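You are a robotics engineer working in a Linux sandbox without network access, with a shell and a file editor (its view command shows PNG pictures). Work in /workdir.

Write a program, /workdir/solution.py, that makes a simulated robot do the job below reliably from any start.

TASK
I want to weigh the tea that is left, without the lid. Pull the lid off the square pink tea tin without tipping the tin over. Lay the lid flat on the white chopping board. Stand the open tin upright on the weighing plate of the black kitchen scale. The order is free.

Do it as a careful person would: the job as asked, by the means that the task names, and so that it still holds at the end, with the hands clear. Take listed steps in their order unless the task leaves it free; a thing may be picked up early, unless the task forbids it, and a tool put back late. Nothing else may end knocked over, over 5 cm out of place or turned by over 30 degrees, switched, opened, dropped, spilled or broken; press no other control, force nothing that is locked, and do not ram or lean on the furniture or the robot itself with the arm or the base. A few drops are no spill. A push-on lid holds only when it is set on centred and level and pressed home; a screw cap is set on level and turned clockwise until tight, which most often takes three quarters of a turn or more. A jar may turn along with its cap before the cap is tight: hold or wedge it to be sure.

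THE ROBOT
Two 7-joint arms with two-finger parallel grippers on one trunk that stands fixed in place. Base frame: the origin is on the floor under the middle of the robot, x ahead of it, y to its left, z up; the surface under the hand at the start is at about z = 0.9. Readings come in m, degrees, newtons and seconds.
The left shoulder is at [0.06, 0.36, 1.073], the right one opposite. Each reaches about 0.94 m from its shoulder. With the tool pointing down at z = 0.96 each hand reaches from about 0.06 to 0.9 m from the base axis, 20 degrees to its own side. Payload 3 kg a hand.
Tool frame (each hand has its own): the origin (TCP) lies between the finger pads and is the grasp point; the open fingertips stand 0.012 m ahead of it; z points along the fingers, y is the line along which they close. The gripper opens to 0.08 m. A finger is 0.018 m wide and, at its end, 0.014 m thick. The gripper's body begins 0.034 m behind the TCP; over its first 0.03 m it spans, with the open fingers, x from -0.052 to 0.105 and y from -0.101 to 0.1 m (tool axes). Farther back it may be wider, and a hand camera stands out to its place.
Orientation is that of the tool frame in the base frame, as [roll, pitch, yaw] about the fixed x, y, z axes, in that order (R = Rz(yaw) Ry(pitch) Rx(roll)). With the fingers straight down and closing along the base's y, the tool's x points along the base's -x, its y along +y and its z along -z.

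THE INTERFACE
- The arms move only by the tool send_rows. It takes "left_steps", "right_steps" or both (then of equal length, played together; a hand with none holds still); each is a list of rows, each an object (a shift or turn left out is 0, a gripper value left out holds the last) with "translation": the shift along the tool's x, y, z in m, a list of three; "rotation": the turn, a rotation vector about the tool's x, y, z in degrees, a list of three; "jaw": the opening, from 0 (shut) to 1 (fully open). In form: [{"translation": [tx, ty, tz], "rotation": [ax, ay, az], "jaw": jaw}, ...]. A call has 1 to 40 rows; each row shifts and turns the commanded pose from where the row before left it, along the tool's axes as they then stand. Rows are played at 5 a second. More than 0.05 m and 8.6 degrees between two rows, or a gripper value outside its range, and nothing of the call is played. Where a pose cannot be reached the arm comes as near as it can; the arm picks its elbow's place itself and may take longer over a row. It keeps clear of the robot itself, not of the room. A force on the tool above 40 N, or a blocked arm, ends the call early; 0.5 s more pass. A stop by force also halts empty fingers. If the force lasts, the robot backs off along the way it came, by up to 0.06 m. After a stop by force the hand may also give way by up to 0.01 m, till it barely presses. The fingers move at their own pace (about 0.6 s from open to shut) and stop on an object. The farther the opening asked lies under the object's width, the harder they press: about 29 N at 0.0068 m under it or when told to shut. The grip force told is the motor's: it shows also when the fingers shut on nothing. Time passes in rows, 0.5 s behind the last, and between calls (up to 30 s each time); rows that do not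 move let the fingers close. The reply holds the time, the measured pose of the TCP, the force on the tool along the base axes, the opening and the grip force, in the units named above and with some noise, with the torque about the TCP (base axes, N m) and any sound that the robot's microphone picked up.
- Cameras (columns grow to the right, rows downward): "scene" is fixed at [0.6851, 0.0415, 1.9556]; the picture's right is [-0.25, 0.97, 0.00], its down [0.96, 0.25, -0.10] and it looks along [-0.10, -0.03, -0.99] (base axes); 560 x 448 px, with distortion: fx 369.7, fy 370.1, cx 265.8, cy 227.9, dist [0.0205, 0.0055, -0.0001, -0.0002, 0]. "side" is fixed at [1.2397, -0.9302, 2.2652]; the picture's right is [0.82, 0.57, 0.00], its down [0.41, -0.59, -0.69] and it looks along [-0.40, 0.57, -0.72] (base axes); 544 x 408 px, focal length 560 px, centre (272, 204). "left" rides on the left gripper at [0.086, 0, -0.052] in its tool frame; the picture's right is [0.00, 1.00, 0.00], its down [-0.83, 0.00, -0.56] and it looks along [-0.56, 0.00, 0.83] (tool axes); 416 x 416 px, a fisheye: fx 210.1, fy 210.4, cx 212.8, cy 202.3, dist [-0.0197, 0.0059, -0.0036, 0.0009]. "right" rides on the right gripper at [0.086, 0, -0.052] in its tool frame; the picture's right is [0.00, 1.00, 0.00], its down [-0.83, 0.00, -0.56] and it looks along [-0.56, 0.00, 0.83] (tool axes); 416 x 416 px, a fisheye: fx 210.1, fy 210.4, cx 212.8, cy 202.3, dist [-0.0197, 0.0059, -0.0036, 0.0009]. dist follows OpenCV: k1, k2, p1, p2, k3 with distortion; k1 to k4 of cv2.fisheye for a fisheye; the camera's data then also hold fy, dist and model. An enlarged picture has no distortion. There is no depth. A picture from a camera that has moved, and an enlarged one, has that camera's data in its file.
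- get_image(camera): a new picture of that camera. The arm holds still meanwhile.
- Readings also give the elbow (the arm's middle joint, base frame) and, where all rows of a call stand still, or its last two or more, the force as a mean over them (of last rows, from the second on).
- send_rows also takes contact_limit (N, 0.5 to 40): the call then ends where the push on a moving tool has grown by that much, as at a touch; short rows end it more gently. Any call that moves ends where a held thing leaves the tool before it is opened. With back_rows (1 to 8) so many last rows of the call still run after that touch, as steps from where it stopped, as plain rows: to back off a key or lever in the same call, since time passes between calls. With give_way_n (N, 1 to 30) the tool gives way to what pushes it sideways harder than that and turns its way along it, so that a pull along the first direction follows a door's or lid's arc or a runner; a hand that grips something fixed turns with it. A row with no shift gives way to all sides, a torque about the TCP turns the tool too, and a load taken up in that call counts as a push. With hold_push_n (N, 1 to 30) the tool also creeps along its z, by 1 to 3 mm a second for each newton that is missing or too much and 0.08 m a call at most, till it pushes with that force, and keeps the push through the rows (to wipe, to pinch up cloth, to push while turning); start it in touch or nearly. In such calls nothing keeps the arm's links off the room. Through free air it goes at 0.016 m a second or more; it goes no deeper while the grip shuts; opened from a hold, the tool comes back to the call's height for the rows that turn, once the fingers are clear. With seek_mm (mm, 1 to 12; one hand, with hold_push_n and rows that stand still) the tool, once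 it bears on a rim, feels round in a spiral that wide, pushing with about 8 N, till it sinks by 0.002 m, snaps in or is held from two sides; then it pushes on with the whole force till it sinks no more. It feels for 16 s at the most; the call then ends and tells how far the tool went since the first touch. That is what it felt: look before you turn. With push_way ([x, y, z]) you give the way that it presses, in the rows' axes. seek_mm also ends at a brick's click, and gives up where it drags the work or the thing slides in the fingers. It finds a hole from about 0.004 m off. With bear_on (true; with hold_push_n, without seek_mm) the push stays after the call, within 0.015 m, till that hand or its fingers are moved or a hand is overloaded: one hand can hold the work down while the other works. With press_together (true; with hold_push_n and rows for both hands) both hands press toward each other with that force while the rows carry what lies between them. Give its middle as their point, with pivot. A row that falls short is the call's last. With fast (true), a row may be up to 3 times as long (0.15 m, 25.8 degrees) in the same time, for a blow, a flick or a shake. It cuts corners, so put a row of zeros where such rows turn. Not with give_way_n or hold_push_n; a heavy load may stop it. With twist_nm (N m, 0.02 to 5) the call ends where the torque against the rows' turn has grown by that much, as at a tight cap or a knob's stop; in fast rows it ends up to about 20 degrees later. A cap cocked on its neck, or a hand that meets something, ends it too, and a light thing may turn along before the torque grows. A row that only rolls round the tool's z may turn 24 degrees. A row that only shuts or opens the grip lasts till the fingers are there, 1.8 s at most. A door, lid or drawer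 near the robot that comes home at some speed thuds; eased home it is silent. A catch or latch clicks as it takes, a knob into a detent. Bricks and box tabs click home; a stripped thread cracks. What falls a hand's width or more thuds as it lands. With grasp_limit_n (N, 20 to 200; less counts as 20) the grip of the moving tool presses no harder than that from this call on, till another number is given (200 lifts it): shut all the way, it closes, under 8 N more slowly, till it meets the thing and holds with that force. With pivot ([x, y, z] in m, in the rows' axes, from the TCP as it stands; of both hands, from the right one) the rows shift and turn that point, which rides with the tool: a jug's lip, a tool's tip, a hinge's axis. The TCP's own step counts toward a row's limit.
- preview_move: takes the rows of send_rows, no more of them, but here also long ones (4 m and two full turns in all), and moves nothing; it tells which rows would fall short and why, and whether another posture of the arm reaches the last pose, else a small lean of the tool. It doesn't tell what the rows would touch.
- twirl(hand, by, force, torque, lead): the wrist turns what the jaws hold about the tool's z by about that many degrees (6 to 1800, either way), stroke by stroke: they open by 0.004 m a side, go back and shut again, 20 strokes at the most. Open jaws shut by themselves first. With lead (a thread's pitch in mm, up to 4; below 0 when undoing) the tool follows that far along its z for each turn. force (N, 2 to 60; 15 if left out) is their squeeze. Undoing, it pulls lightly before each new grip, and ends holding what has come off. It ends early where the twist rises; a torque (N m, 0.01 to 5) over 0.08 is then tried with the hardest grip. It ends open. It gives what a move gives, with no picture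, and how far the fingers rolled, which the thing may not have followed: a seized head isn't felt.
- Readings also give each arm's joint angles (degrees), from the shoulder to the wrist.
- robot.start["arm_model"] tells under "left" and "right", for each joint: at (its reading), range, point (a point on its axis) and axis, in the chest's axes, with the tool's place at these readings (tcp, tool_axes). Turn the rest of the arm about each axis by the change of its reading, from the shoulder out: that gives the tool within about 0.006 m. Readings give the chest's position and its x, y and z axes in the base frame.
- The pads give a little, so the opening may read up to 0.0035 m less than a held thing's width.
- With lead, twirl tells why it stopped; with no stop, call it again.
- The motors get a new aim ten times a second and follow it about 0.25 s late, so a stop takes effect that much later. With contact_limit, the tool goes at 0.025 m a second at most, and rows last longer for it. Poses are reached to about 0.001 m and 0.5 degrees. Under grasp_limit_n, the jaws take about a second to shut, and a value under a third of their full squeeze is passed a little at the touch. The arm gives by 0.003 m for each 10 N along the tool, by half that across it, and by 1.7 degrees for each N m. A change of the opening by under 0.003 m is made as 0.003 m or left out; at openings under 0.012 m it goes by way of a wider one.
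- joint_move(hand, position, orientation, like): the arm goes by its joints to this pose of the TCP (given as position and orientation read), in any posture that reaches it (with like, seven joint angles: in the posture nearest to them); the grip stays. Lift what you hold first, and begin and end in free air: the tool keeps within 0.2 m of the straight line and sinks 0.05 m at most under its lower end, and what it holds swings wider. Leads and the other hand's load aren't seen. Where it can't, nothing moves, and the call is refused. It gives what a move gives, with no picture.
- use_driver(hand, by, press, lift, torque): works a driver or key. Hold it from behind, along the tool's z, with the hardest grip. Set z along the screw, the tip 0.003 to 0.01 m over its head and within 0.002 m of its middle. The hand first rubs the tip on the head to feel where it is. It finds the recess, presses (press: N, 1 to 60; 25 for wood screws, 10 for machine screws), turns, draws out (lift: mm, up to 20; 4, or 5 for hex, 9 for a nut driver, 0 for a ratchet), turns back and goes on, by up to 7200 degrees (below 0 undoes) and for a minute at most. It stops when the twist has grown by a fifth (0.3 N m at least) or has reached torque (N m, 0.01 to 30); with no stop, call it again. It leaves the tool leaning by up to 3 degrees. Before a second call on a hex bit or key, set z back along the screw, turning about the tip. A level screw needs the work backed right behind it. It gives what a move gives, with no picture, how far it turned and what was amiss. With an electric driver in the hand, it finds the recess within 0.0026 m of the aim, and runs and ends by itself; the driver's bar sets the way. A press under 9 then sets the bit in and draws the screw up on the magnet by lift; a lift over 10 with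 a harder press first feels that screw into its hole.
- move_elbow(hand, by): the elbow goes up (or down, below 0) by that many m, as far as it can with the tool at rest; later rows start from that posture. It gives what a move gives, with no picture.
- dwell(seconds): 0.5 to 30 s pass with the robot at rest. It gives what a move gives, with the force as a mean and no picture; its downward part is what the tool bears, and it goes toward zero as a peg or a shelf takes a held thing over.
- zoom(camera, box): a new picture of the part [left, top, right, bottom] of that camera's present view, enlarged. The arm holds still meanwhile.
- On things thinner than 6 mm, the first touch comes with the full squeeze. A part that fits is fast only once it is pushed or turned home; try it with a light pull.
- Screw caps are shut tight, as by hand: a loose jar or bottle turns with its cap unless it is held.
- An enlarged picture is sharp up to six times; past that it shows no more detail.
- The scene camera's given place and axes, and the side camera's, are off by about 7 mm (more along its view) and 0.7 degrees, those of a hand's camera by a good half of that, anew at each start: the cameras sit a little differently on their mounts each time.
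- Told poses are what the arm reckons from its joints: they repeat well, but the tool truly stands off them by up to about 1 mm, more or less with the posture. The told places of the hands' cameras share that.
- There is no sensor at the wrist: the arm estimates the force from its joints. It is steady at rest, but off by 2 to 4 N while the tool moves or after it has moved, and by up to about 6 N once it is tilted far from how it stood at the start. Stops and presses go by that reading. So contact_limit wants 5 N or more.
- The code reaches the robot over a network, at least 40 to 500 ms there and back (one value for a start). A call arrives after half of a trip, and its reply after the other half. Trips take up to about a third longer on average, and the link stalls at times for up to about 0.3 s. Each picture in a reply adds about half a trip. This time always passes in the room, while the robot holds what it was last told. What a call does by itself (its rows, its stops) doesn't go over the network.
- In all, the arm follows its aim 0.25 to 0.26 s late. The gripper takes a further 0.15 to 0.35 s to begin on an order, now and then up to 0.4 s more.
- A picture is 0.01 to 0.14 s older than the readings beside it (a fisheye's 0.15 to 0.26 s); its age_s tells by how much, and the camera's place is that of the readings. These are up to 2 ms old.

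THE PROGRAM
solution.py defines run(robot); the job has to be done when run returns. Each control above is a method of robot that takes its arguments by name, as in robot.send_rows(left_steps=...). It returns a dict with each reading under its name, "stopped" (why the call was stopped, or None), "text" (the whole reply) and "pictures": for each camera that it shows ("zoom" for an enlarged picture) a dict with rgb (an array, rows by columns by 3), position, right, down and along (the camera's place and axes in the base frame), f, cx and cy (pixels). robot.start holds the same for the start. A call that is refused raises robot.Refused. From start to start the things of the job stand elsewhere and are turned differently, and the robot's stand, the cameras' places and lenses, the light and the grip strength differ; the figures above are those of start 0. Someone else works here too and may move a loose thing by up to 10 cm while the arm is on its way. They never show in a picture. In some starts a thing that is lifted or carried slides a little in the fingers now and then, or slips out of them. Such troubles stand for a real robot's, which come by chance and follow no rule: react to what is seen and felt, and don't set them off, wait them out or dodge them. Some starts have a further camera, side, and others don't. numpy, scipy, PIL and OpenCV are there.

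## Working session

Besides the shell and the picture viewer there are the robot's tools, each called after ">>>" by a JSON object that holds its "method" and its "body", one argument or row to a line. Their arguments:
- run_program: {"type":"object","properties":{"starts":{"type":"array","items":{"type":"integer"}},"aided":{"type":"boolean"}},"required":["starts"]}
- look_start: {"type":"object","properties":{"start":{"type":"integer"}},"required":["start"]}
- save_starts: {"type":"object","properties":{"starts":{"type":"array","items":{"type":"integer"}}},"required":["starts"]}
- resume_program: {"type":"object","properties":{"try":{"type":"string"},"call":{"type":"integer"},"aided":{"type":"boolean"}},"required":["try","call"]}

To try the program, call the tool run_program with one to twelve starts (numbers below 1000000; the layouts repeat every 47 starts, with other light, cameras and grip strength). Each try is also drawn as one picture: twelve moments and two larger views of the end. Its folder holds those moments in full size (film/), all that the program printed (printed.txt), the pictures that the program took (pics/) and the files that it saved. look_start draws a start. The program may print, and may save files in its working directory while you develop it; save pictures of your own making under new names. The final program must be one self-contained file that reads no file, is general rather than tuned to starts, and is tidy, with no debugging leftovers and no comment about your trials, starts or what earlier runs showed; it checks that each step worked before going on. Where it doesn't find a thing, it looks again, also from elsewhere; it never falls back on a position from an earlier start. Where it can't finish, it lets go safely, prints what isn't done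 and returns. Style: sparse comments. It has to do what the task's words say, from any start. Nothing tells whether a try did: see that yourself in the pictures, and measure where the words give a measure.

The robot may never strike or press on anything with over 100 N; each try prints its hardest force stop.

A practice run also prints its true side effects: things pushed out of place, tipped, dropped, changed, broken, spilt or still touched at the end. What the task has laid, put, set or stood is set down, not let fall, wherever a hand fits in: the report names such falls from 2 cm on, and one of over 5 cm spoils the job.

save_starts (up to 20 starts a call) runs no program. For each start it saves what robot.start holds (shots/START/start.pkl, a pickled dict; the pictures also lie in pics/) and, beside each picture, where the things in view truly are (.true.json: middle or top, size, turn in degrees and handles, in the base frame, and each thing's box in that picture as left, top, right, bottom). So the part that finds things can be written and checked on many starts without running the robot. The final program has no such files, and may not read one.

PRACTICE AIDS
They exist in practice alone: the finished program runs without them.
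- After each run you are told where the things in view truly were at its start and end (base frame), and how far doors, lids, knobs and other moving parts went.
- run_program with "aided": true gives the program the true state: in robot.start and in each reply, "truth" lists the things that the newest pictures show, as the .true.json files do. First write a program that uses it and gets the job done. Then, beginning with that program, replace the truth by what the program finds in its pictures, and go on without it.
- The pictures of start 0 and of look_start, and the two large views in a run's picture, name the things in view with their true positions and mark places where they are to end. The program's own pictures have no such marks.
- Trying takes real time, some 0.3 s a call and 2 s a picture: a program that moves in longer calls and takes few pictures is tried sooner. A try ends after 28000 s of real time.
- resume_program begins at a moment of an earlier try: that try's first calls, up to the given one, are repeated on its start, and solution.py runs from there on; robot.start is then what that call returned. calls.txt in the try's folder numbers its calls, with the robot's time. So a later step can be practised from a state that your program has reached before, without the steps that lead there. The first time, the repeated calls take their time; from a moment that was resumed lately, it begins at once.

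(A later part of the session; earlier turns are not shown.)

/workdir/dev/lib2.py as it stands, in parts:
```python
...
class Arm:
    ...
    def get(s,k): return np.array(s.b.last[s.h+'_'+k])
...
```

```bash
cd /workdir && for s in 7 9 11 15 17 19; do echo == $s; tail -n 7 runs/011_start$s/log.txt | cut -c1-200; done; echo; grep -h -A1 "^[0-9.]* tin l" runs/011_start{8,10,12,13,14,16}/log.txt | grep "tin l" | cut -c1-130 | awk '{print $1,$4,$5,$6,$13,$15,$16,$17,$18}' | paste - - - - | cut -c1-250
```

```text
== 7
48.8 pull r [0.5566, -0.212, 1.053] err [-0.2, -0.4, 0.3] 0.1 w 0.0769 rel [-13, 0, 18] 0  ['heard: pop']
51.5 pull r [0.5563, -0.3326, 1.0537] err [0.6, 0.3, -0.7] 0.0 w 0.0769 rel [-13, 0, 19] 0  
53.2 pull r [0.5563, -0.3322, 0.939] err [-0.4, -0.0, -0.3] 0.0 w 0.0769 rel [-12, 0, 18] 0  
55.8 pull r [0.5566, -0.3324, 0.9274] err [0.2, -0.3, -8.4] 0.0 w 0.0769 rel [-12, -1, 18] 0 stopped in row 9 (right hand): the force on the tool changed by as much as was asked; the commanded  
58.2 tin l [0.556, -0.1906, 0.9932] err [-0.5, 0.1, -0.4] 0.1 w 0.0735 rel [-15, 0, 9] 0  
61.0 tin l [0.574, -0.0418, 0.995] err [1.8, 0.3, 0.6] 0.2 w 0.0741 rel [-38, 2, 19] 0  
64.8 tin l [0.5601, 0.0273, 0.993] err [-1.9, -0.8, -0.6] 0.1 w 0.08 rel [-37, 3, 90] 0  
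== 9
5.2 survey r [0.4712, -0.0973, 1.1462] err [-0.0, -0.6, -0.2] 0.3 w 0.08 rel [71, 1, 139] 0  
5.2 survey l [0.5498, 0.3005, 1.2003] err [0.5, -0.1, -0.3] 0.2 w 0.08 rel [-394, -133, 333] 0  
7.6 grip r [0.4398, -0.1597, 1.0414] err [-0.2, 0.3, -0.4] 0.4 w 0.08 rel [0, 0, 34] 0  
8.8 grip r [0.4395, -0.1599, 1.0367] err [0.1, 0.5, 0.3] 0.2 w 0.08 rel [0, 0, 30] 0  
11.4 grip r [0.4399, -0.1599, 1.0248] err [-0.2, -0.4, -4.1] 0.0 w 0.08 rel [0, 0, 18] 0 stopped in row 9 (right hand): the force on the tool changed by as much as was asked; the commanded  
14.2 toW r [0.4395, -0.1599, 1.032] err [0.1, 0.5, -0.2] 0.0 w 0.0768 rel [0, 0, 18] 0  
16.5 toW r [0.5306, -0.2005, 1.0316] err [0.5, -0.6, 0.2] 0.1 w 0.0678 rel [-9, 27, 25] 0 stopped in row 8 (right hand): the held thing left the tool; the commanded pose is now the measured  
== 11
62.8 pull r [0.6289, -0.3507, 0.9389] err [-0.3, -0.4, -0.2] 0.0 w 0.0766 rel [-13, 1, 19] 0  
65.7 pull r [0.6293, -0.3505, 0.9277] err [-0.2, -0.4, -8.8] 0.0 w 0.0766 rel [-13, 1, 19] 0 stopped in row 9 (right hand): the force on the tool changed by as much as was asked; the commanded  
69.1 tin l [0.6277, -0.2089, 0.9928] err [-0.4, -0.2, -0.2] 0.1 w 0.0736 rel [-15, 1, 9] 0  
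72.3 tin l [0.6455, -0.041, 0.9925] err [-0.3, 0.6, -0.3] 0.3 w 0.0736 rel [-15, 0, 9] 0  
76.0 tin l [0.6829, 0.0987, 0.992] err [-0.8, 0.9, -0.2] 0.3 w 0.0736 rel [-15, 1, 10] 0  
79.5 tin l [0.7129, 0.1636, 0.9988] err [0.0, -1.0, -0.1] 0.1 w 0.0741 rel [-30, 1, 17] 0  
83.4 tin l [0.6666, 0.2166, 0.9989] err [-0.4, 1.2, -0.6] 0.1 w 0.08 rel [-31, 1, 87] 0  
== 15
44.3 pull r [0.5796, -0.3321, 0.9385] err [-0.1, -0.6, -0.3] 0.0 w 0.0767 rel [-12, 0, 18] 0  
46.6 pull r [0.5796, -0.3323, 0.9274] err [0.2, 0.0, -8.9] 0.0 w 0.0767 rel [-12, 0, 18] 0 stopped in row 9 (right hand): the force on the tool changed by as much as was asked; the commanded  
48.6 tin l [0.5796, -0.1919, 0.9925] err [-0.2, -0.5, 0.4] 0.1 w 0.0736 rel [-15, 0, 9] 0  
51.2 tin l [0.5967, -0.0408, 0.9927] err [0.2, 0.3, -0.5] 0.2 w 0.0736 rel [-15, 0, 8] 0  
54.2 tin l [0.634, 0.1492, 0.9926] err [0.1, 0.6, -0.6] 0.2 w 0.0731 rel [-24, 2, 24] 0  
56.2 tin l [0.662, 0.213, 0.9977] err [-0.8, 0.1, -0.2] 0.4 w 0.0731 rel [-25, 1, 24] 0  
58.6 tin l [0.6177, 0.2663, 0.9975] err [-0.4, -0.6, 0.5] 0.1 w 0.0801 rel [-29, 2, 93] 0  
== 17
40.4 pull r [0.5349, -0.2112, 1.0408] err [0.2, 0.1, 0.2] 0.1 w 0.0801 rel [-12, 0, 34] 0  
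41.7 pull r [0.5352, -0.2111, 1.0369] err [0.1, -0.2, 0.1] 0.1 w 0.0801 rel [-12, 0, 30] 0  
44.8 pull r [0.5346, -0.2112, 1.0257] err [0.1, 0.6, -4.8] 0.1 w 0.0801 rel [-12, 0, 19] 0 stopped in row 9 (right hand): the force on the tool changed by as much as was asked; the commanded  
49.1 pull r [0.5346, -0.2108, 1.0535] err [-0.6, -0.0, 0.3] 0.0 w 0.0768 rel [-12, 0, 19] 0  ['heard: pop']
51.8 pull r [0.5345, -0.3303, 1.0537] err [-0.5, 0.1, -0.2] 0.0 w 0.068 rel [16, -8, 140] 3 stopped in row 6 (right hand): the held thing left the tool; the commanded pose is now the measured  ['heard
53.6 pull r [0.5341, -0.3303, 0.9389] err [-0.0, 0.4, -0.2] 0.0 w 0.068 rel [18, -8, 30] 0  
55.7 pull r [0.5341, -0.3303, 0.9306] err [-0.0, -0.0, -11.7] 0.1 w 0.068 rel [18, -8, 22] 0 stopped in row 7 (right hand): the force on the tool changed by as much as was asked; the commanded  
== 19
5.8 survey r [0.56, -0.0547, 1.1459] err [-0.1, 1.2, 0.1] 0.4 w 0.08 rel [70, 0, 139] 0  
5.8 survey l [0.5499, 0.3008, 1.2008] err [0.8, -0.2, -0.8] 0.2 w 0.08 rel [-383, -45, 293] 0  
9.0 grip r [0.5252, -0.1166, 1.0411] err [0.9, 0.4, -0.1] 0.2 w 0.08 rel [-1, 0, 34] 0  
10.4 grip r [0.5265, -0.1156, 1.0372] err [-0.6, -0.2, -0.2] 0.4 w 0.08 rel [1, 0, 30] 0  
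13.4 grip r [0.5268, -0.1156, 1.0256] err [-0.2, -0.2, -4.4] 0.2 w 0.0798 rel [1, 0, 19] 0 stopped in row 9 (right hand): the force on the tool changed by as much as was asked; the commanded  
17.0 toW r [0.5264, -0.1158, 1.0325] err [0.4, 0.0, 0.3] 0.1 w 0.0771 rel [0, 0, 19] 0  
19.6 toW r [0.5905, -0.2, 1.033] err [0.0, -0.5, -0.2] 0.2 w 0.068 rel [-4, 3, 26] 0 stopped in row 9 (right hand): the held thing left the tool; the commanded pose is now the measured  

59.2 [0.6109, -0.1923, 0.9929] 0.0736 [-15, 1, 9] 0	62.0 [0.6282, -0.0406, 0.9931] 0.0736 [-15, 0, 9] 0	65.2 [0.6653, 0.0991, 0.9927] 0.0736 [-15, 1, 9] 0	67.9 [0.7114, 0.1627, 0.9989] 0.0736 [-15, 1, 8] 0
72.0 [0.9009, 0.1567, 0.9988] 0.0736 [-15, 0, 8] 0	75.3 [0.9015, 0.1557, 0.9893] 0.0736 [-14, 0, 9] 0	79.0 [0.8406, 0.2077, 0.9893] 0.0799 [-15, 0, 89] 0	81.1 [0.802, 0.2402, 1.0695] 0.0799 [-42, 2, 163] 0
84.5 [0.5501, 0.4505, 1.1989] 0.0799 [37, 1, 517] 0	69.5 [0.5812, -0.191, 0.9931] 0.0733 [-15, 1, 10] 0	72.5 [0.5992, -0.0408, 0.9927] 0.0733 [-15, 1, 10] 0	76.1 [0.6366, 0.0986, 0.9939] 0.0733 [-15, 1, 10] 0
79.9 [0.6617, 0.1634, 0.9991] 0.0733 [-14, 1, 10] 0	84.7 [0.8508, 0.1567, 0.9998] 0.0733 [-15, 1, 10] 0	88.9 [0.8514, 0.1568, 0.9891] 0.0733 [-14, 1, 9] 0	93.2 [0.7897, 0.208, 0.9885] 0.08 [-15, -1, 88] 0
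95.9 [0.7515, 0.2399, 1.0687] 0.08 [-43, -2, 161] 0	99.6 [0.5505, 0.4506, 1.2013] 0.08 [18, 31, 483] 0	55.6 [0.5529, -0.1913, 0.9923] 0.0733 [-14, 0, 9] 0	58.3 [0.5711, -0.0415, 0.9922] 0.0733 [-14, 0, 9] 0
61.7 [0.6078, 0.1496, 0.9921] 0.0733 [-14, 0, 9] 0	64.4 [0.6624, 0.213, 0.9984] 0.0733 [-14, -1, 10] 0	68.0 [0.8512, 0.2059, 0.9982] 0.0733 [-14, 0, 9] 0	70.9 [0.8514, 0.2058, 0.9886] 0.0733 [-14, 0, 9] 0
74.7 [0.7901, 0.2575, 0.9888] 0.0802 [-15, 0, 89] 0	76.7 [0.7513, 0.2897, 1.0688] 0.0802 [-42, 0, 163] 0	79.7 [0.5503, 0.4506, 1.1996] 0.0802 [2, -6, 456] 0	56.3 [0.496, -0.1922, 0.9929] 0.0735 [-14, 0, 8] 0
59.0 [0.5136, -0.0414, 0.993] 0.0735 [-14, 0, 8] 0	62.4 [0.5512, 0.149, 0.9936] 0.0735 [-15, 0, 8] 0	65.2 [0.6126, 0.2127, 0.9989] 0.0735 [-14, -1, 8] 0	68.9 [0.8015, 0.2063, 0.9997] 0.0735 [-15, 0, 8] 0
71.9 [0.8019, 0.2064, 0.9888] 0.0735 [-14, 0, 8] 0	75.7 [0.7407, 0.258, 0.9891] 0.0801 [-15, 1, 88] 0	77.9 [0.7017, 0.2896, 1.0688] 0.0801 [-41, 0, 163] 0	80.7 [0.5493, 0.4508, 1.1983] 0.0801 [-19, 25, 423] 0
53.4 [0.5433, -0.1912, 0.9924] 0.0735 [-14, -1, 9] 0	56.0 [0.5621, -0.041, 0.9926] 0.0735 [-14, 0, 8] 0	59.2 [0.6003, 0.1481, 0.9928] 0.0735 [-14, -1, 9] 0	61.6 [0.6618, 0.2129, 0.9987] 0.0735 [-14, -1, 9] 0
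65.0 [0.8512, 0.2064, 0.9989] 0.0735 [-14, 0, 9] 0	67.6 [0.8515, 0.2068, 0.9885] 0.0735 [-14, -1, 8] 0	71.3 [0.79, 0.2582, 0.9881] 0.08 [-14, -1, 88] 0	73.1 [0.7521, 0.2904, 1.069] 0.08 [-42, 0, 162] 0
76.1 [0.5501, 0.45, 1.1994] 0.08 [2, -7, 455] 0	53.3 [0.5381, -0.1922, 0.9932] 0.0734 [-15, 0, 10] 0	55.9 [0.5565, -0.041, 0.994] 0.0734 [-15, 0, 9] 0	59.1 [0.5936, 0.1486, 0.9925] 0.0734 [-15, 0, 10] 0
61.4 [0.6117, 0.2133, 0.9995] 0.0734 [-16, 1, 9] 0	64.8 [0.8018, 0.2061, 0.9986] 0.0734 [-15, 0, 9] 0	67.4 [0.8022, 0.2063, 0.9896] 0.0734 [-15, 0, 9] 0	71.0 [0.7406, 0.2579, 0.99] 0.0799 [-16, 0, 90] 0
72.8 [0.7028, 0.2899, 1.0699] 0.0799 [-43, 1, 164] 0	75.4 [0.5502, 0.4498, 1.2002] 0.0799 [-15, 25, 424] 0		
```

```bash
cd /workdir && cat > dev/ds.py <<'E'
import pickle,glob,re,numpy as np
def load(pat='runs/01[01]_start*'):
    out={}
    for d in glob.glob('/workdir/'+pat):
        out[int(re.search(r'start(\d+)',d).group(1))]=pickle.load(open(d+'/data.pkl','rb'))
    return dict(sorted(out.items()))
E
cat > dev/t0.py <<'E'
from ds import *
import cv2
D=load()
print([(x['tag'],x['cam']) for x in D[5]])
p=D[5][1]['pic']; print({k:(v if k!='rgb' else v.shape) for k,v in p.items()})
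print(D[5][0]['known']['lid'])
for s,d in D.items():
    print(s,[(x['cam'],x['pic']['rgb'].shape[:2],round(x['pic']['f'])) for x in d if x['tag']=='start'])
ims=[np.mean([x['pic']['rgb'] for x in d if x['cam']=='right' and x['tag'] in('start','s1','s2')],0) for d in D.values()]
sd=np.std([cv2.resize(x['pic']['rgb'],(416,416)).astype(float).mean(2) for d in D.values() for x in d if x['cam'] in('right','left') and x['tag'] in('start','s1','s2')],0)
m=np.mean([cv2.resize(i,(416,416)) for i in ims],0)
cv2.imwrite('dev/c.png',cv2.resize(np.hstack([m[...,::-1],np.dstack([sd*3]*3)]),None,fx=1.5,fy=1.5))
E
python3 dev/t0.py
```

```text
[('start', 'scene'), ('start', 'right'), ('start', 'left'), ('start', 'side'), ('s1', 'left'), ('s1', 'right'), ('s2', 'left'), ('s2', 'right'), ('s2', 'scene'), ('hover', 'right'), ('gripped', 'right'), ('hover', 'right'), ('s3', 'left'), ('pre', 'left'), ('hover', 'right'), ('pulled', 'left'), ('pulled', 'right'), ('held', 'left'), ('held', 'scene'), ('held', 'left'), ('held', 'left'), ('near', 'scene'), ('held', 'left'), ('near', 'scene'), ('held', 'left'), ('near', 'scene'), ('free', 'left'), ('free2', 'left'), ('clear', 'scene'), ('lidheld', 'right'), ('hoverlow', 'right'), ('toplow', 'right'), ('toplow', 'scene'), ('tiltopen', 'left'), ('free', 'left'), ('free2', 'left')]
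{'position': array([ 0.3804, -0.296 ,  1.2798]), 'right': array([-1.e-03,  1.e+00, -2.e-04]), 'down': array([0.8277, 0.001 , 0.5612]), 'along': array([ 5.612e-01,  4.000e-04, -8.277e-01]), 'f': 210.1, 'cx': 212.8, 'cy': 202.3, 'fy': 210.4, 'dist': array([-0.0197,  0.0059, -0.0036,  0.0009]), 'model': 'fisheye', 'age_s': 0.249, 'rgb': (416, 416, 3)}
{'name': 'lid', 'centre': [0.591, -0.179, 1.007], 'size': [0.082, 0.082, 0.018], 'yaw': -144.0, 'tilt': 0, 'foot_top_z': [0.998, 1.016]}
5 [('scene', (448, 560), 488), ('right', (416, 416), 210), ('left', (416, 416), 210), ('side', (408, 544), 404)]
6 [('scene', (448, 560), 452), ('right', (416, 416), 210), ('left', (416, 416), 210), ('side', (408, 544), 473)]
7 [('scene', (448, 560), 436), ('right', (416, 416), 210), ('left', (416, 416), 210), ('side', (408, 544), 460)]
8 [('scene', (448, 560), 618), ('right', (416, 416), 210), ('left', (416, 416), 210), ('side', (408, 544), 403)]
9 [('scene', (448, 560), 406), ('right', (416, 416), 210), ('left', (416, 416), 210), ('side', (408, 544), 424)]
10 [('scene', (448, 560), 371), ('right', (416, 416), 210), ('left', (416, 416), 210), ('side', (408, 544), 498)]
11 [('scene', (448, 560), 475), ('right', (416, 416), 210), ('left', (416, 416), 210), ('side', (408, 544), 560)]
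12 [('scene', (448, 560), 405), ('right', (416, 416), 210), ('left', (416, 416), 210), ('side', (408, 544), 560)]
13 [('scene', (448, 560), 415), ('right', (416, 416), 210), ('left', (416, 416), 210), ('side', (408, 544), 463)]
14 [('scene', (448, 560), 500), ('right', (416, 416), 210), ('left', (416, 416), 210), ('side', (408, 544), 412)]
15 [('scene', (448, 560), 414), ('right', (416, 416), 210), ('left', (416, 416), 210), ('side', (408, 544), 501)]
16 [('scene', (448, 560), 573), ('right', (416, 416), 210), ('left', (416, 416), 210), ('side', (408, 544), 369)]
17 [('scene', (448, 560), 423), ('right', (416, 416), 210), ('left', (416, 416), 210), ('side', (408, 544), 492)]
19 [('scene', (448, 560), 365), ('right', (416, 416), 210), ('left', (416, 416), 210), ('side', (408, 544), 560)][ WARN:0@1.423] global loadsave.cpp:1063 imwrite_ Unsupported depth image for selected encoder is fallbacked to CV_8U.
```

View /workdir/dev/c.png

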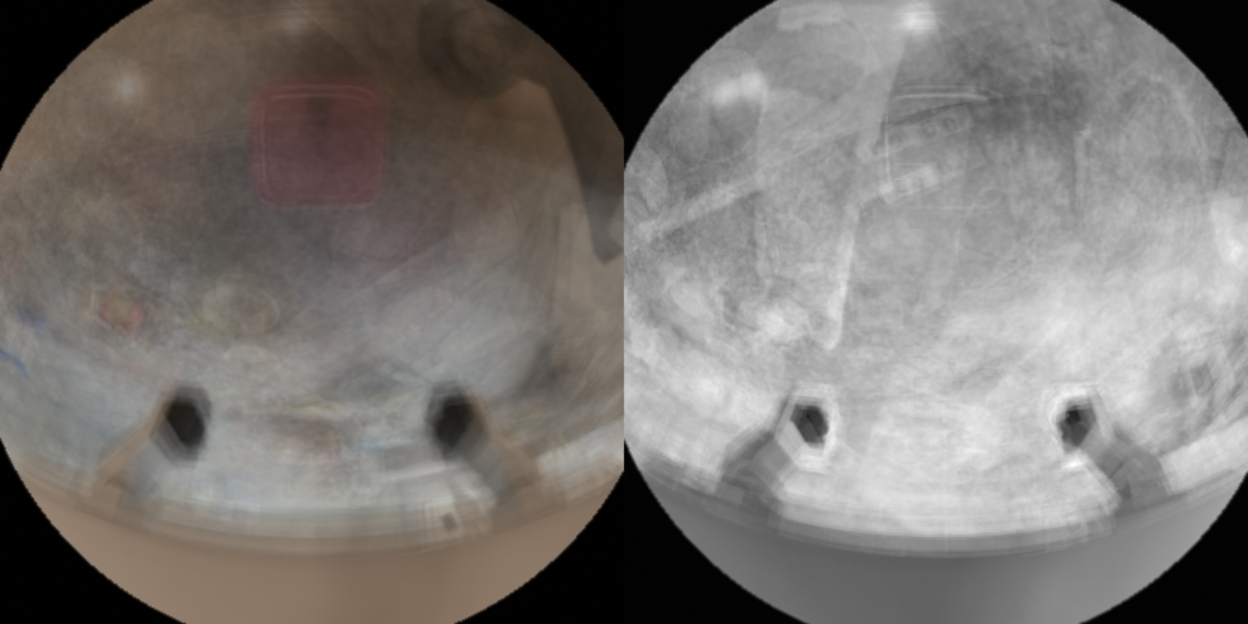

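```bash
cd /workdir && cat > dev/v1.py <<'E'
import itertools
import cv2
import numpy as np
from scipy.optimize import least_squares
from scipy.spatial.transform import Rotation

COUNTER = 0.900


def turn(vector):
    return Rotation.from_rotvec(vector, degrees=True).as_matrix()


class View:
    """A picture with its camera; mount is a correction (mm, degrees) in the camera's axes."""

    def __init__(self, picture, mount=np.zeros(6)):
        self.picture = picture
        self.rgb = picture['rgb'].astype(np.float32)
        self.model = picture.get('model')
        self.dist = np.array(picture.get('dist', np.zeros(5)), float)
        self.focal = np.array([picture['f'], picture.get('fy', picture['f'])])
        self.middle = np.array([picture['cx'], picture['cy']])
        self.told = np.column_stack([picture[k] for k in ('right', 'down', 'along')])
        self.place, self.axes = self.mounted(mount)

    def mounted(self, mount):
        return self.picture['position'] + self.told @ mount[:3] / 1000, self.told @ turn(mount[3:])

    def project(self, points):
        local = (points - self.place) @ self.axes
        xy, z, k = local[..., :2], local[..., 2:], self.dist
        if self.model == 'fisheye':
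            r = np.maximum(np.linalg.norm(xy, axis=-1, keepdims=True), 1e-9)
            a = np.minimum(np.arctan2(r, z), 1.5)
            xy = xy / r * a * np.polyval([k[3], k[2], k[1], k[0], 1], a * a)
        else:
            xy = xy / np.maximum(z, 1e-3)
            xy = xy * np.polyval([k[4], k[1], k[0], 1], np.sum(xy * xy, -1, keepdims=True))
        return self.middle + self.focal * xy

    def shows(self, pixels):
        u, v = pixels[..., 0], pixels[..., 1]
        rows, columns = self.rgb.shape[:2]
        inside = (u > 1) & (v > 1) & (u < columns - 2) & (v < rows - 2)
        if self.model != 'fisheye':
            return inside
        u, v = u - self.middle[0], v - self.middle[1]
        finger = (np.abs(u) > 62) & (v > 42 + np.maximum(np.abs(u) - 115, 0) * 0.8)
        return inside & (np.hypot(u, v) < 208) & (v < 135 - 0.0012 * u * u) & ~finger

    def sample(self, image, points):
        pixels = self.project(points).astype(np.float32)
        return cv2.remap(image, pixels, None, cv2.INTER_LINEAR), self.shows(pixels)


def grid(low, high, step, z):
    x, y = np.meshgrid(np.arange(low[0], high[0], step), np.arange(low[1], high[1], step), indexing='ij')
    return np.dstack([x, y, np.full_like(x, z)])


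def speckle(view, points):
    """The counter's pattern seen from above, freed of the lighting."""
    grey, seen = view.sample(np.log(view.rgb.mean(2) + 12), points)
    offset = view.place - points
    seen &= np.linalg.norm(offset[..., :2], axis=2) < 1.3 * offset[..., 2]
    return cv2.GaussianBlur(grey, (0, 0), 1.0) - cv2.GaussianBlur(grey, (0, 0), 5), seen


def matches(first, second, reach, step=0.002, half=14):
    """Pairs of counter points, one by each view, that show the same patch."""
    points = grid((0.35, -0.7), (1.15, 0.7), step, COUNTER)
    (a, in_a), (b, in_b) = speckle(first, points), speckle(second, points)
    wide = half + reach
    both = cv2.erode((in_a & in_b).astype(np.uint8), np.ones((2 * half + 1,) * 2, np.uint8))
    pairs = []
    for i, j in itertools.product(range(wide, a.shape[0] - wide, 10), range(wide, a.shape[1] - wide, 10)):
        if not both[i, j]:
            continue
        patch = a[i - half:i + half + 1, j - half:j + half + 1]
        score = cv2.matchTemplate(b[i - wide:i + wide + 1, j - wide:j + wide + 1], patch, cv2.TM_CCOEFF_NORMED)
        m, n = np.unravel_index(score.argmax(), score.shape)
        if score[m, n] < 0.7 or not (0 < m < 2 * reach and 0 < n < 2 * reach):
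            continue
        slope = np.array([score[m + 1, n] - score[m - 1, n], score[m, n + 1] - score[m, n - 1]]) / 2
        near = score[m - 1:m + 2, n - 1:n + 2]
        mixed = (near[0, 0] + near[2, 2] - near[0, 2] - near[2, 0]) / 4
        bend = -np.array([[np.diff(near[:, 1], 2)[0], mixed], [mixed, np.diff(near[1], 2)[0]]])
        if np.linalg.eigvalsh(bend)[0] > 0.04:
            shift = np.array([m, n]) - reach + np.linalg.solve(bend, slope)
            pairs.append([points[i, j], points[i, j] + np.append(shift * step, 0)])
    return np.array(pairs).reshape(-1, 2, 3)


def find_mount(pictures):
    """How a hand's camera really sits: the correction that makes its views of the counter agree."""
    mount, agreed = np.zeros(6), 0
    for reach in (12, 3):
        views = [View(p, mount) for p in pictures]
        sightings = []
        for pair in itertools.combinations(views, 2):
            found = matches(*pair, reach)
            sightings.append([(v, (found[:, i] - v.place) @ v.axes) for i, v in enumerate(pair)])

        def landing(view, rays, guess):
            place, axes = view.mounted(guess)
            rays = rays @ axes.T
            return place[:2] + rays[:, :2] * (COUNTER - place[2]) / rays[:, 2:]

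        def gaps(guess):
            return 1000 * np.vstack([landing(*a, guess) - landing(*b, guess) for a, b in sightings])

        for scale in (4, 1, 0.5) if reach > 3 else (0.5,):
            mount = least_squares(lambda g: np.r_[gaps(g).ravel(), g / [8, 8, 8, 1, 1, 1]], mount,
                                  loss='cauchy', f_scale=scale).x
        agreed = int(np.sum(np.linalg.norm(gaps(mount), axis=1) < 1))
    return mount, agreed, gaps(mount)
E
cat > dev/t1.py <<'E'
from ds import *
from v1 import *
import time,pickle
D=load(); M={}
np.set_printoptions(precision=2,suppress=True,linewidth=200)
for s,d in D.items():
    for h in ('right','left'):
        t=time.time()
        P=[x['pic'] for x in d if x['cam']==h and x['tag'] in('start','s1','s2')]
        m,n,g=find_mount(P); M[s,h]=m
        print(s,h,m,n,len(g),'med',np.median(np.linalg.norm(g,axis=1)).round(2),round(time.time()-t,1))
pickle.dump(M,open('dev/mounts.pkl','wb'))
E
python3 dev/t1.py
```

```text
5 right [-3.96  4.13  1.75  0.11  0.32 -0.64] 365 428 med 0.26 1.8
5 left [ 0.36 -4.86 -0.7  -0.23  0.24 -0.13] 263 354 med 0.4 1.6
6 right [ 0.54  2.91  9.22 -0.16  0.25 -0.08] 411 480 med 0.31 1.8
6 left [ 1.76  2.94  0.99 -0.41  0.14  0.18] 252 385 med 0.57 1.6
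7 right [ 0.19 -0.55 -0.15  0.   -0.06  0.46] 688 787 med 0.28 2.0
7 left [-0.53 -7.27 -0.08  0.09 -0.13  0.38] 189 249 med 0.43 1.6
8 right [ 2.52 -1.34  5.09 -0.27  0.14  0.34] 427 461 med 0.33 1.4
8 left [-2.28  5.77  1.46  0.13 -0.05  0.33] 157 207 med 0.52 1.2
9 right [ 1.58  3.64 -3.67 -0.43 -0.04 -0.08] 446 507 med 0.34 1.7
9 left [ 0.4   1.86 -2.61 -0.06 -0.6   0.14] 258 379 med 0.57 1.4
10 right [ 2.48  3.24 -6.23  0.01  0.18  0.08] 478 541 med 0.21 1.7
10 left [ 1.59  0.02 -0.37 -0.24  0.09 -0.01] 129 167 med 0.44 1.3
11 right [ 1.18  1.86 -5.28  0.24 -0.16 -0.24] 354 383 med 0.32 1.5
11 left [ 0.21 -1.74  4.83  0.05  0.09 -0.09] 141 174 med 0.21 1.3
12 right [-0.74 -1.54  5.45 -0.1   0.12  0.05] 423 475 med 0.35 1.6
12 left [ -3.13  -0.26 -10.29  -0.47   0.34   0.05] 311 510 med 0.63 1.6
13 right [ 3.59 -1.85 -3.2  -0.04  0.25  0.33] 411 476 med 0.45 1.6
13 left [  4.3   -0.53 -10.12  -0.26   0.03  -0.14] 211 291 med 0.45 1.4
14 right [ 3.87 -2.62 -0.87 -0.15 -0.05  0.59] 653 707 med 0.25 1.7
14 left [-1.67 -3.12 -2.4   0.03  0.15  0.2 ] 235 272 med 0.29 1.4
15 right [ 3.44  0.47 -1.29  0.26 -0.31  0.47] 383 483 med 0.44 1.6
15 left [ 2.23 -0.69 -0.7   0.1  -0.29  0.09] 176 268 med 0.49 1.1
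16 right [ 0.36 -0.85  8.27 -0.39  0.32  0.61] 608 649 med 0.27 1.2
16 left [ 0.14 -0.88 -0.97  0.05  0.27 -0.15] 114 190 med 0.72 1.1
17 right [ 0.95 -0.21  6.81 -0.    0.24 -0.66] 376 443 med 0.34 1.6
17 left [  1.33  -3.76 -10.07   0.1   -0.17  -0.07] 245 298 med 0.36 1.5
19 right [ 0.2   1.84 -4.96  0.07  0.03  0.27] 453 492 med 0.25 1.2
19 left [ 3.78 -1.42  0.74 -0.59  0.17 -0.14] 100 187 med 0.8 1.1
```

```bash
cd /workdir && cat > dev/t2.py <<'E'
from ds import *
from v1 import *
import pickle,sys
D=load(); M=pickle.load(open('dev/mounts.pkl','rb'))
def mont(ims,n):
    while len(ims)%n: ims.append(ims[0]*0)
    return np.vstack([np.hstack(ims[i:i+n]) for i in range(0,len(ims),n)])
ims=[]
for tags in (('s2',),('hover',),('toplow',)):
  for s,d in D.items():
    for x in d:
        if x['cam']=='right' and x['tag'] in tags:
            v=View(x['pic'],M[s,'right']); L=x['known']['lid']; c=np.array(L['centre'])+[0,0,0.009]
            R=turn([0,0,np.degrees(np.arctan2(x['right'][1][1,0],x['right'][1][0,0]))])
            G=grid((-.06,-.06),(.06,.06),0.0005,0)@R.T+c
            im,ok=v.sample(v.rgb,G); im=im[...,::-1].astype(np.uint8).copy()
            for k in (120-77,120+77): im[k,::6]=(0,255,0); im[::6,k]=(0,255,0)
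            cv2.putText(im,f"{s} {x['tag']}",(3,16),0,0.55,(0,255,255),1); ims.append(im); break
cv2.imwrite('dev/c.png',mont(ims,7))
E
python3 dev/t2.py
```

```text
(no output)
```

View /workdir/dev/c.png

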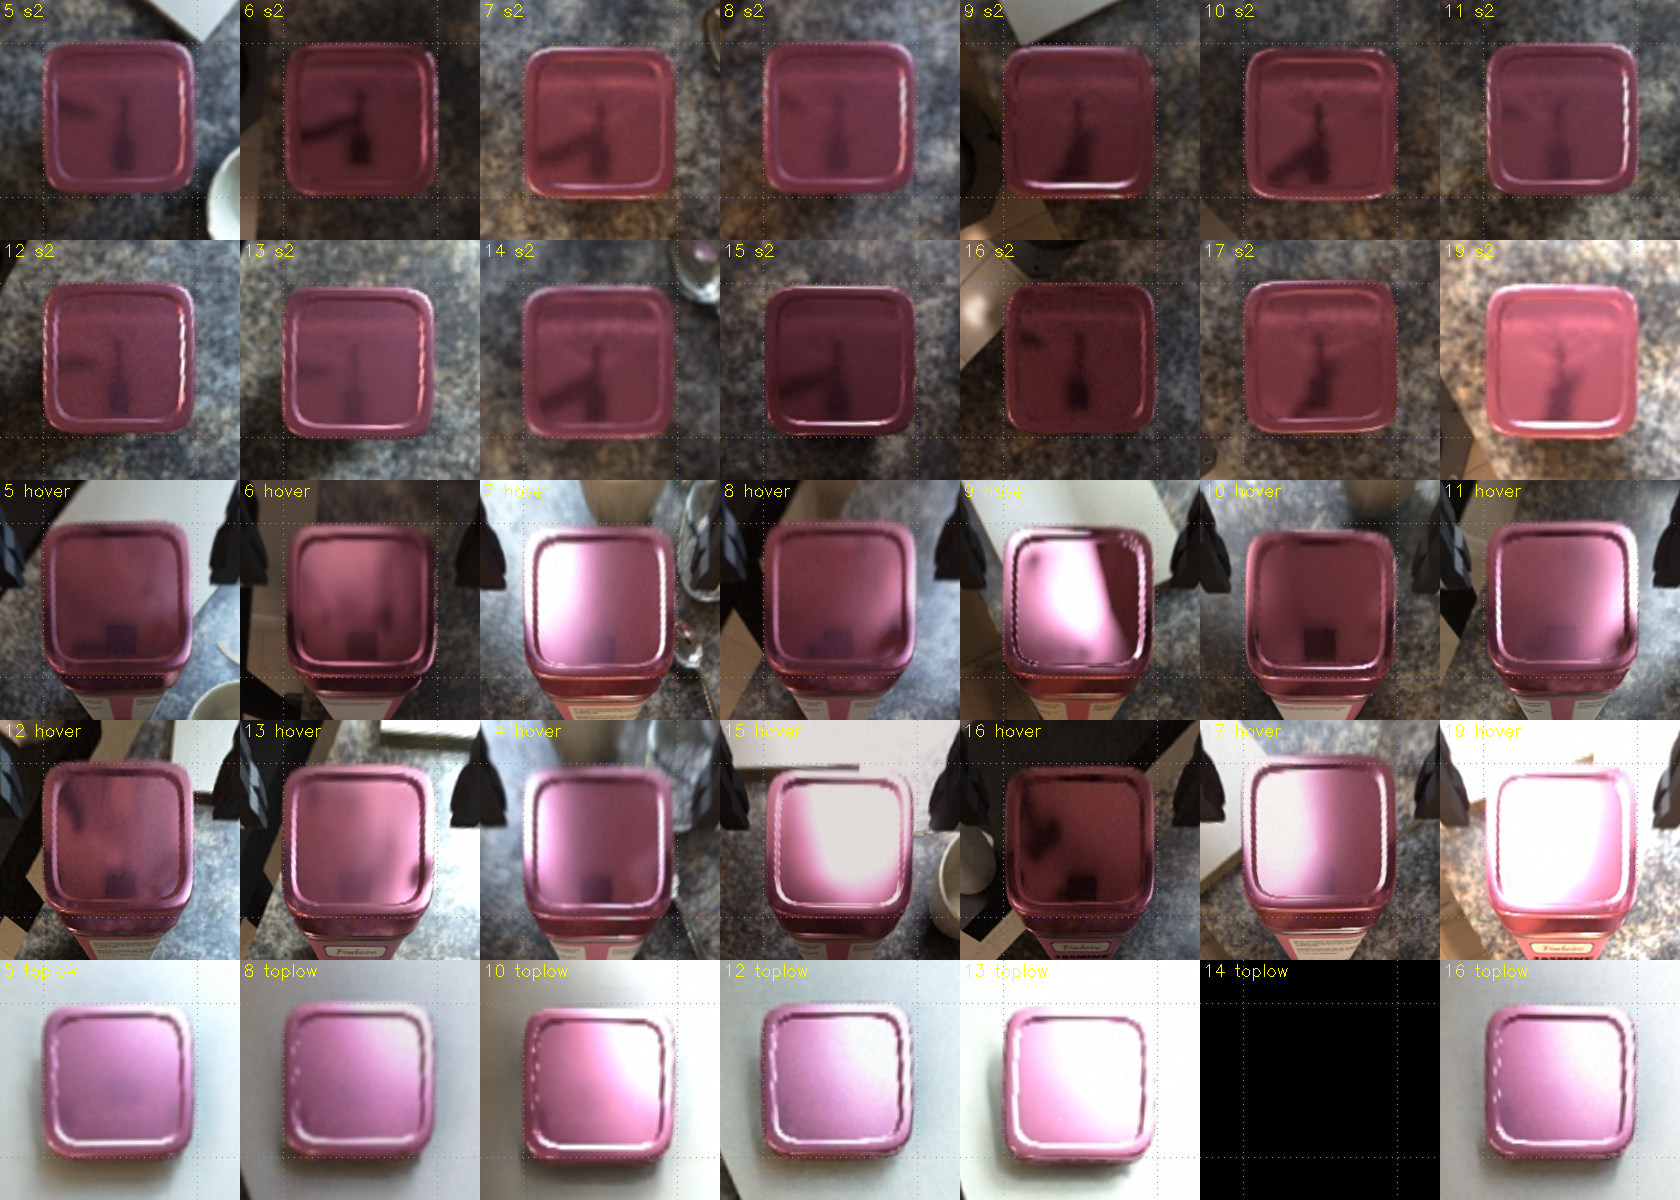

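```bash
cd /workdir && cat > dev/u.py <<'E'
import numpy as np,cv2
def mont(ims,n,path='/workdir/dev/c.png'):
    H=max(i.shape[0] for i in ims); W=max(i.shape[1] for i in ims)
    ims=[cv2.copyMakeBorder(i,0,H-i.shape[0],0,W-i.shape[1],0) for i in ims]
    while len(ims)%n: ims.append(ims[0]*0)
    cv2.imwrite(path,np.vstack([np.hstack(ims[i:i+n]) for i in range(0,len(ims),n)]))
def bgr(im,label=None):
    im=np.clip(im,0,255).astype(np.uint8); im=np.dstack([im]*3) if im.ndim==2 else im[...,::-1].copy()
    if label: cv2.putText(im,label,(3,14),0,0.5,(0,255,255),1)
    return im
E
cat > dev/t3.py <<'E'
from ds import *
from v1 import *
from u import *
import pickle,sys
D=load(); M=pickle.load(open('dev/mounts.pkl','rb'))
ims=[]
for s in (6,8,11,12,14,15,19):
  for tag,cam in (('start','left'),('s1','left'),('s2','left'),('s2','scene'),('near','scene')):
    for x in D[s][::-1]:
        if x['cam']==cam and x['tag']==tag:
            v=View(x['pic'],M.get((s,cam),np.zeros(6)))
            im,ok=v.sample(v.rgb,grid((.35,-.2),(1.1,.65),0.0025,0.915)); im[~ok]*=0.3
            ims.append(bgr(im,f'{s} {tag} {cam}')); break
    else: ims.append(ims[0]*0)
mont(ims,5)
E
python3 dev/t3.py
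```

```text
(no output)
```

View /workdir/dev/c.png

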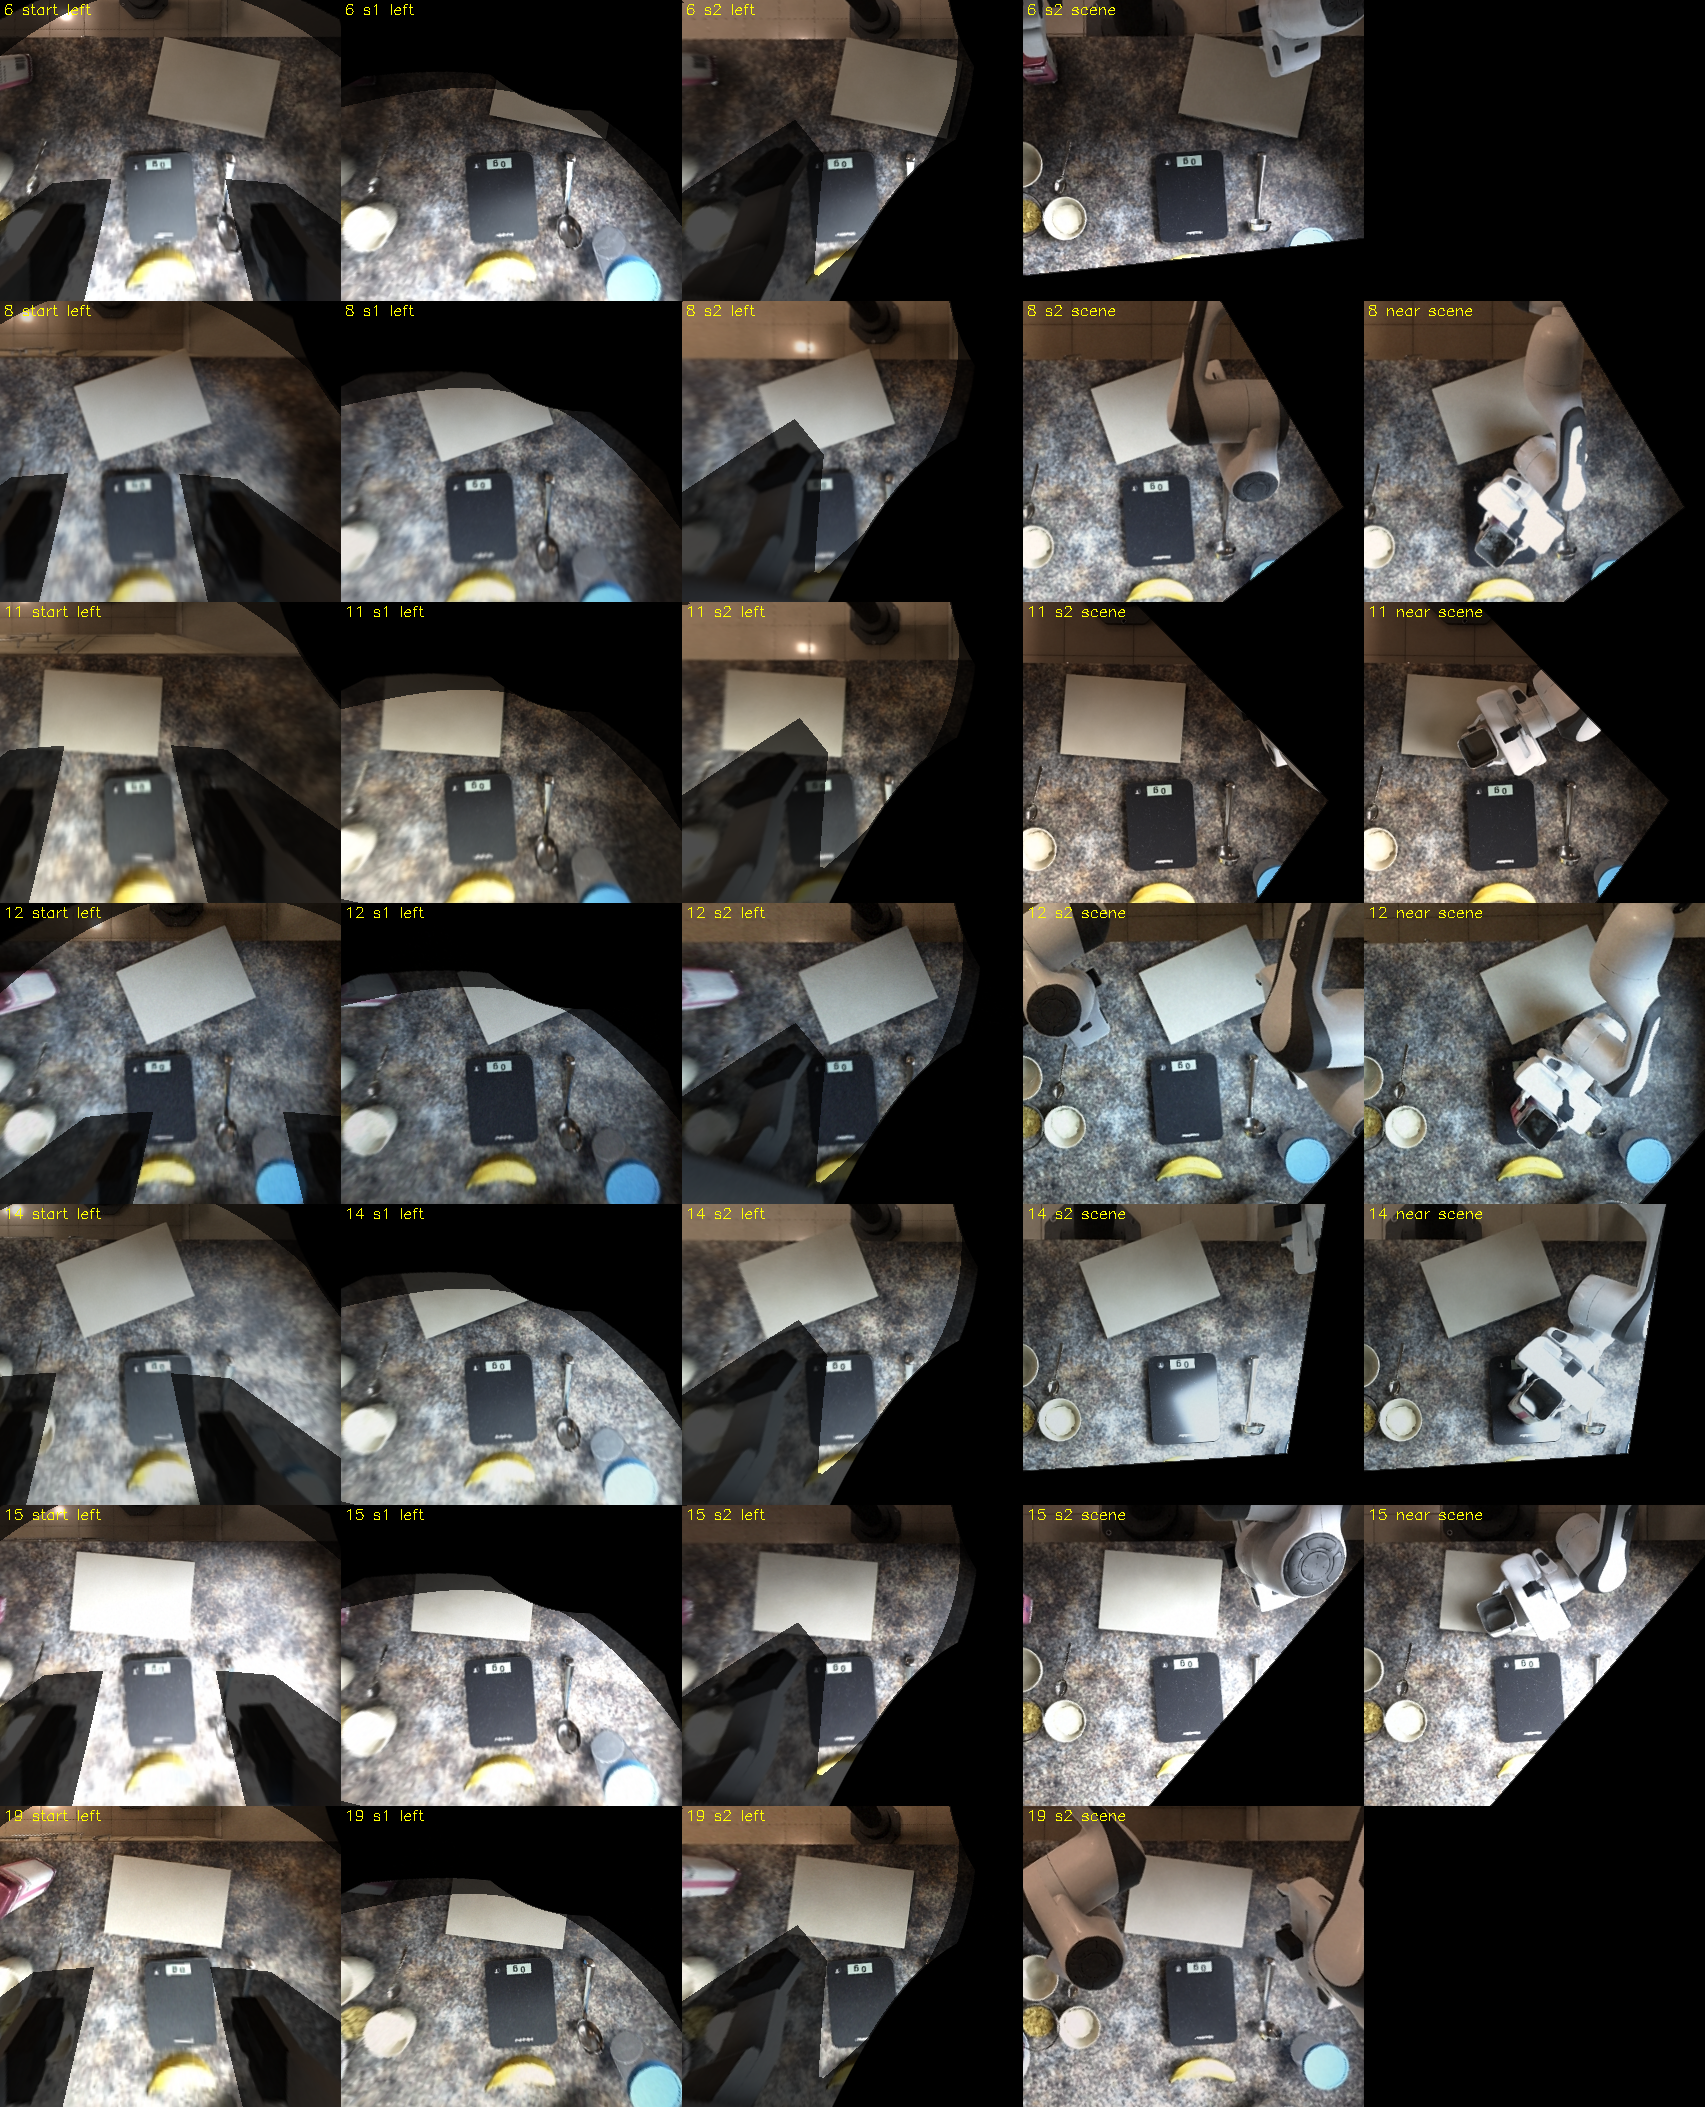

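```bash
cd /workdir && cat >> dev/v1.py <<'E'


def outline(length, width, radius, spacing):
    """Points round a rounded rectangle, with their outward normals."""
    points, normals = [], []
    half = np.array([length, width]) / 2 - radius
    for quarter, corner in enumerate([(1, 1), (-1, 1), (-1, -1), (1, -1)]):
        angles = np.pi / 2 * (quarter + np.linspace(0, 1, int(1.57 * radius / spacing) + 2)[:-1])
        arc = np.column_stack([np.cos(angles), np.sin(angles)])
        normal = np.round([np.cos(np.pi / 2 * (quarter + 1)), np.sin(np.pi / 2 * (quarter + 1))])
        run = 2 * half[quarter % 2]
        along = np.linspace(0, run, int(run / spacing) + 1)[:-1, None] * [-normal[1], normal[0]]
        points += [half * corner + radius * arc, half * corner + radius * normal + along]
        normals += [arc, np.tile(normal, (len(along), 1))]
    return [np.pad(np.vstack(a), ((0, 0), (0, 1))) for a in (points, normals)]
E
cat > dev/t4.py <<'E'
from ds import *
from v1 import *
from u import *
import pickle,sys
D=load(); M=pickle.load(open('dev/mounts.pkl','rb'))
ims=[]
P,N=outline(.074,.074,.015,.004)
for s,tags in ((5,('held','free','free2')),(7,('held','slipped','free')),(12,('held','free','free2')),(15,('held','slipped','free')),(16,('held','free','free2')),(11,('held',))):
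  for tag in tags:
    for x in D[s]:
        if x['cam']=='left' and x['tag']==tag:
            v=View(x['pic'],M[s,'left']); T=x['known']['tea tin']; im=bgr(255*(v.rgb/255)**0.8,f'{s} {tag}')
            for z in (0.0565,):
                for q in v.project((P+[0,0,z])@turn([0,0,T['yaw']]).T+T['centre']): cv2.circle(im,tuple(np.round(q).astype(int)),1,(0,255,0),-1)
            ims.append(im); break
mont(ims,4)
print(T)
E
python3 dev/t4.py
```

```text
{'name': 'tea tin', 'centre': [0.628, -0.219, 0.956], 'size': [0.074, 0.074, 0.113], 'yaw': -179.0, 'tilt': 0, 'foot_top_z': [0.9, 1.013]}
```

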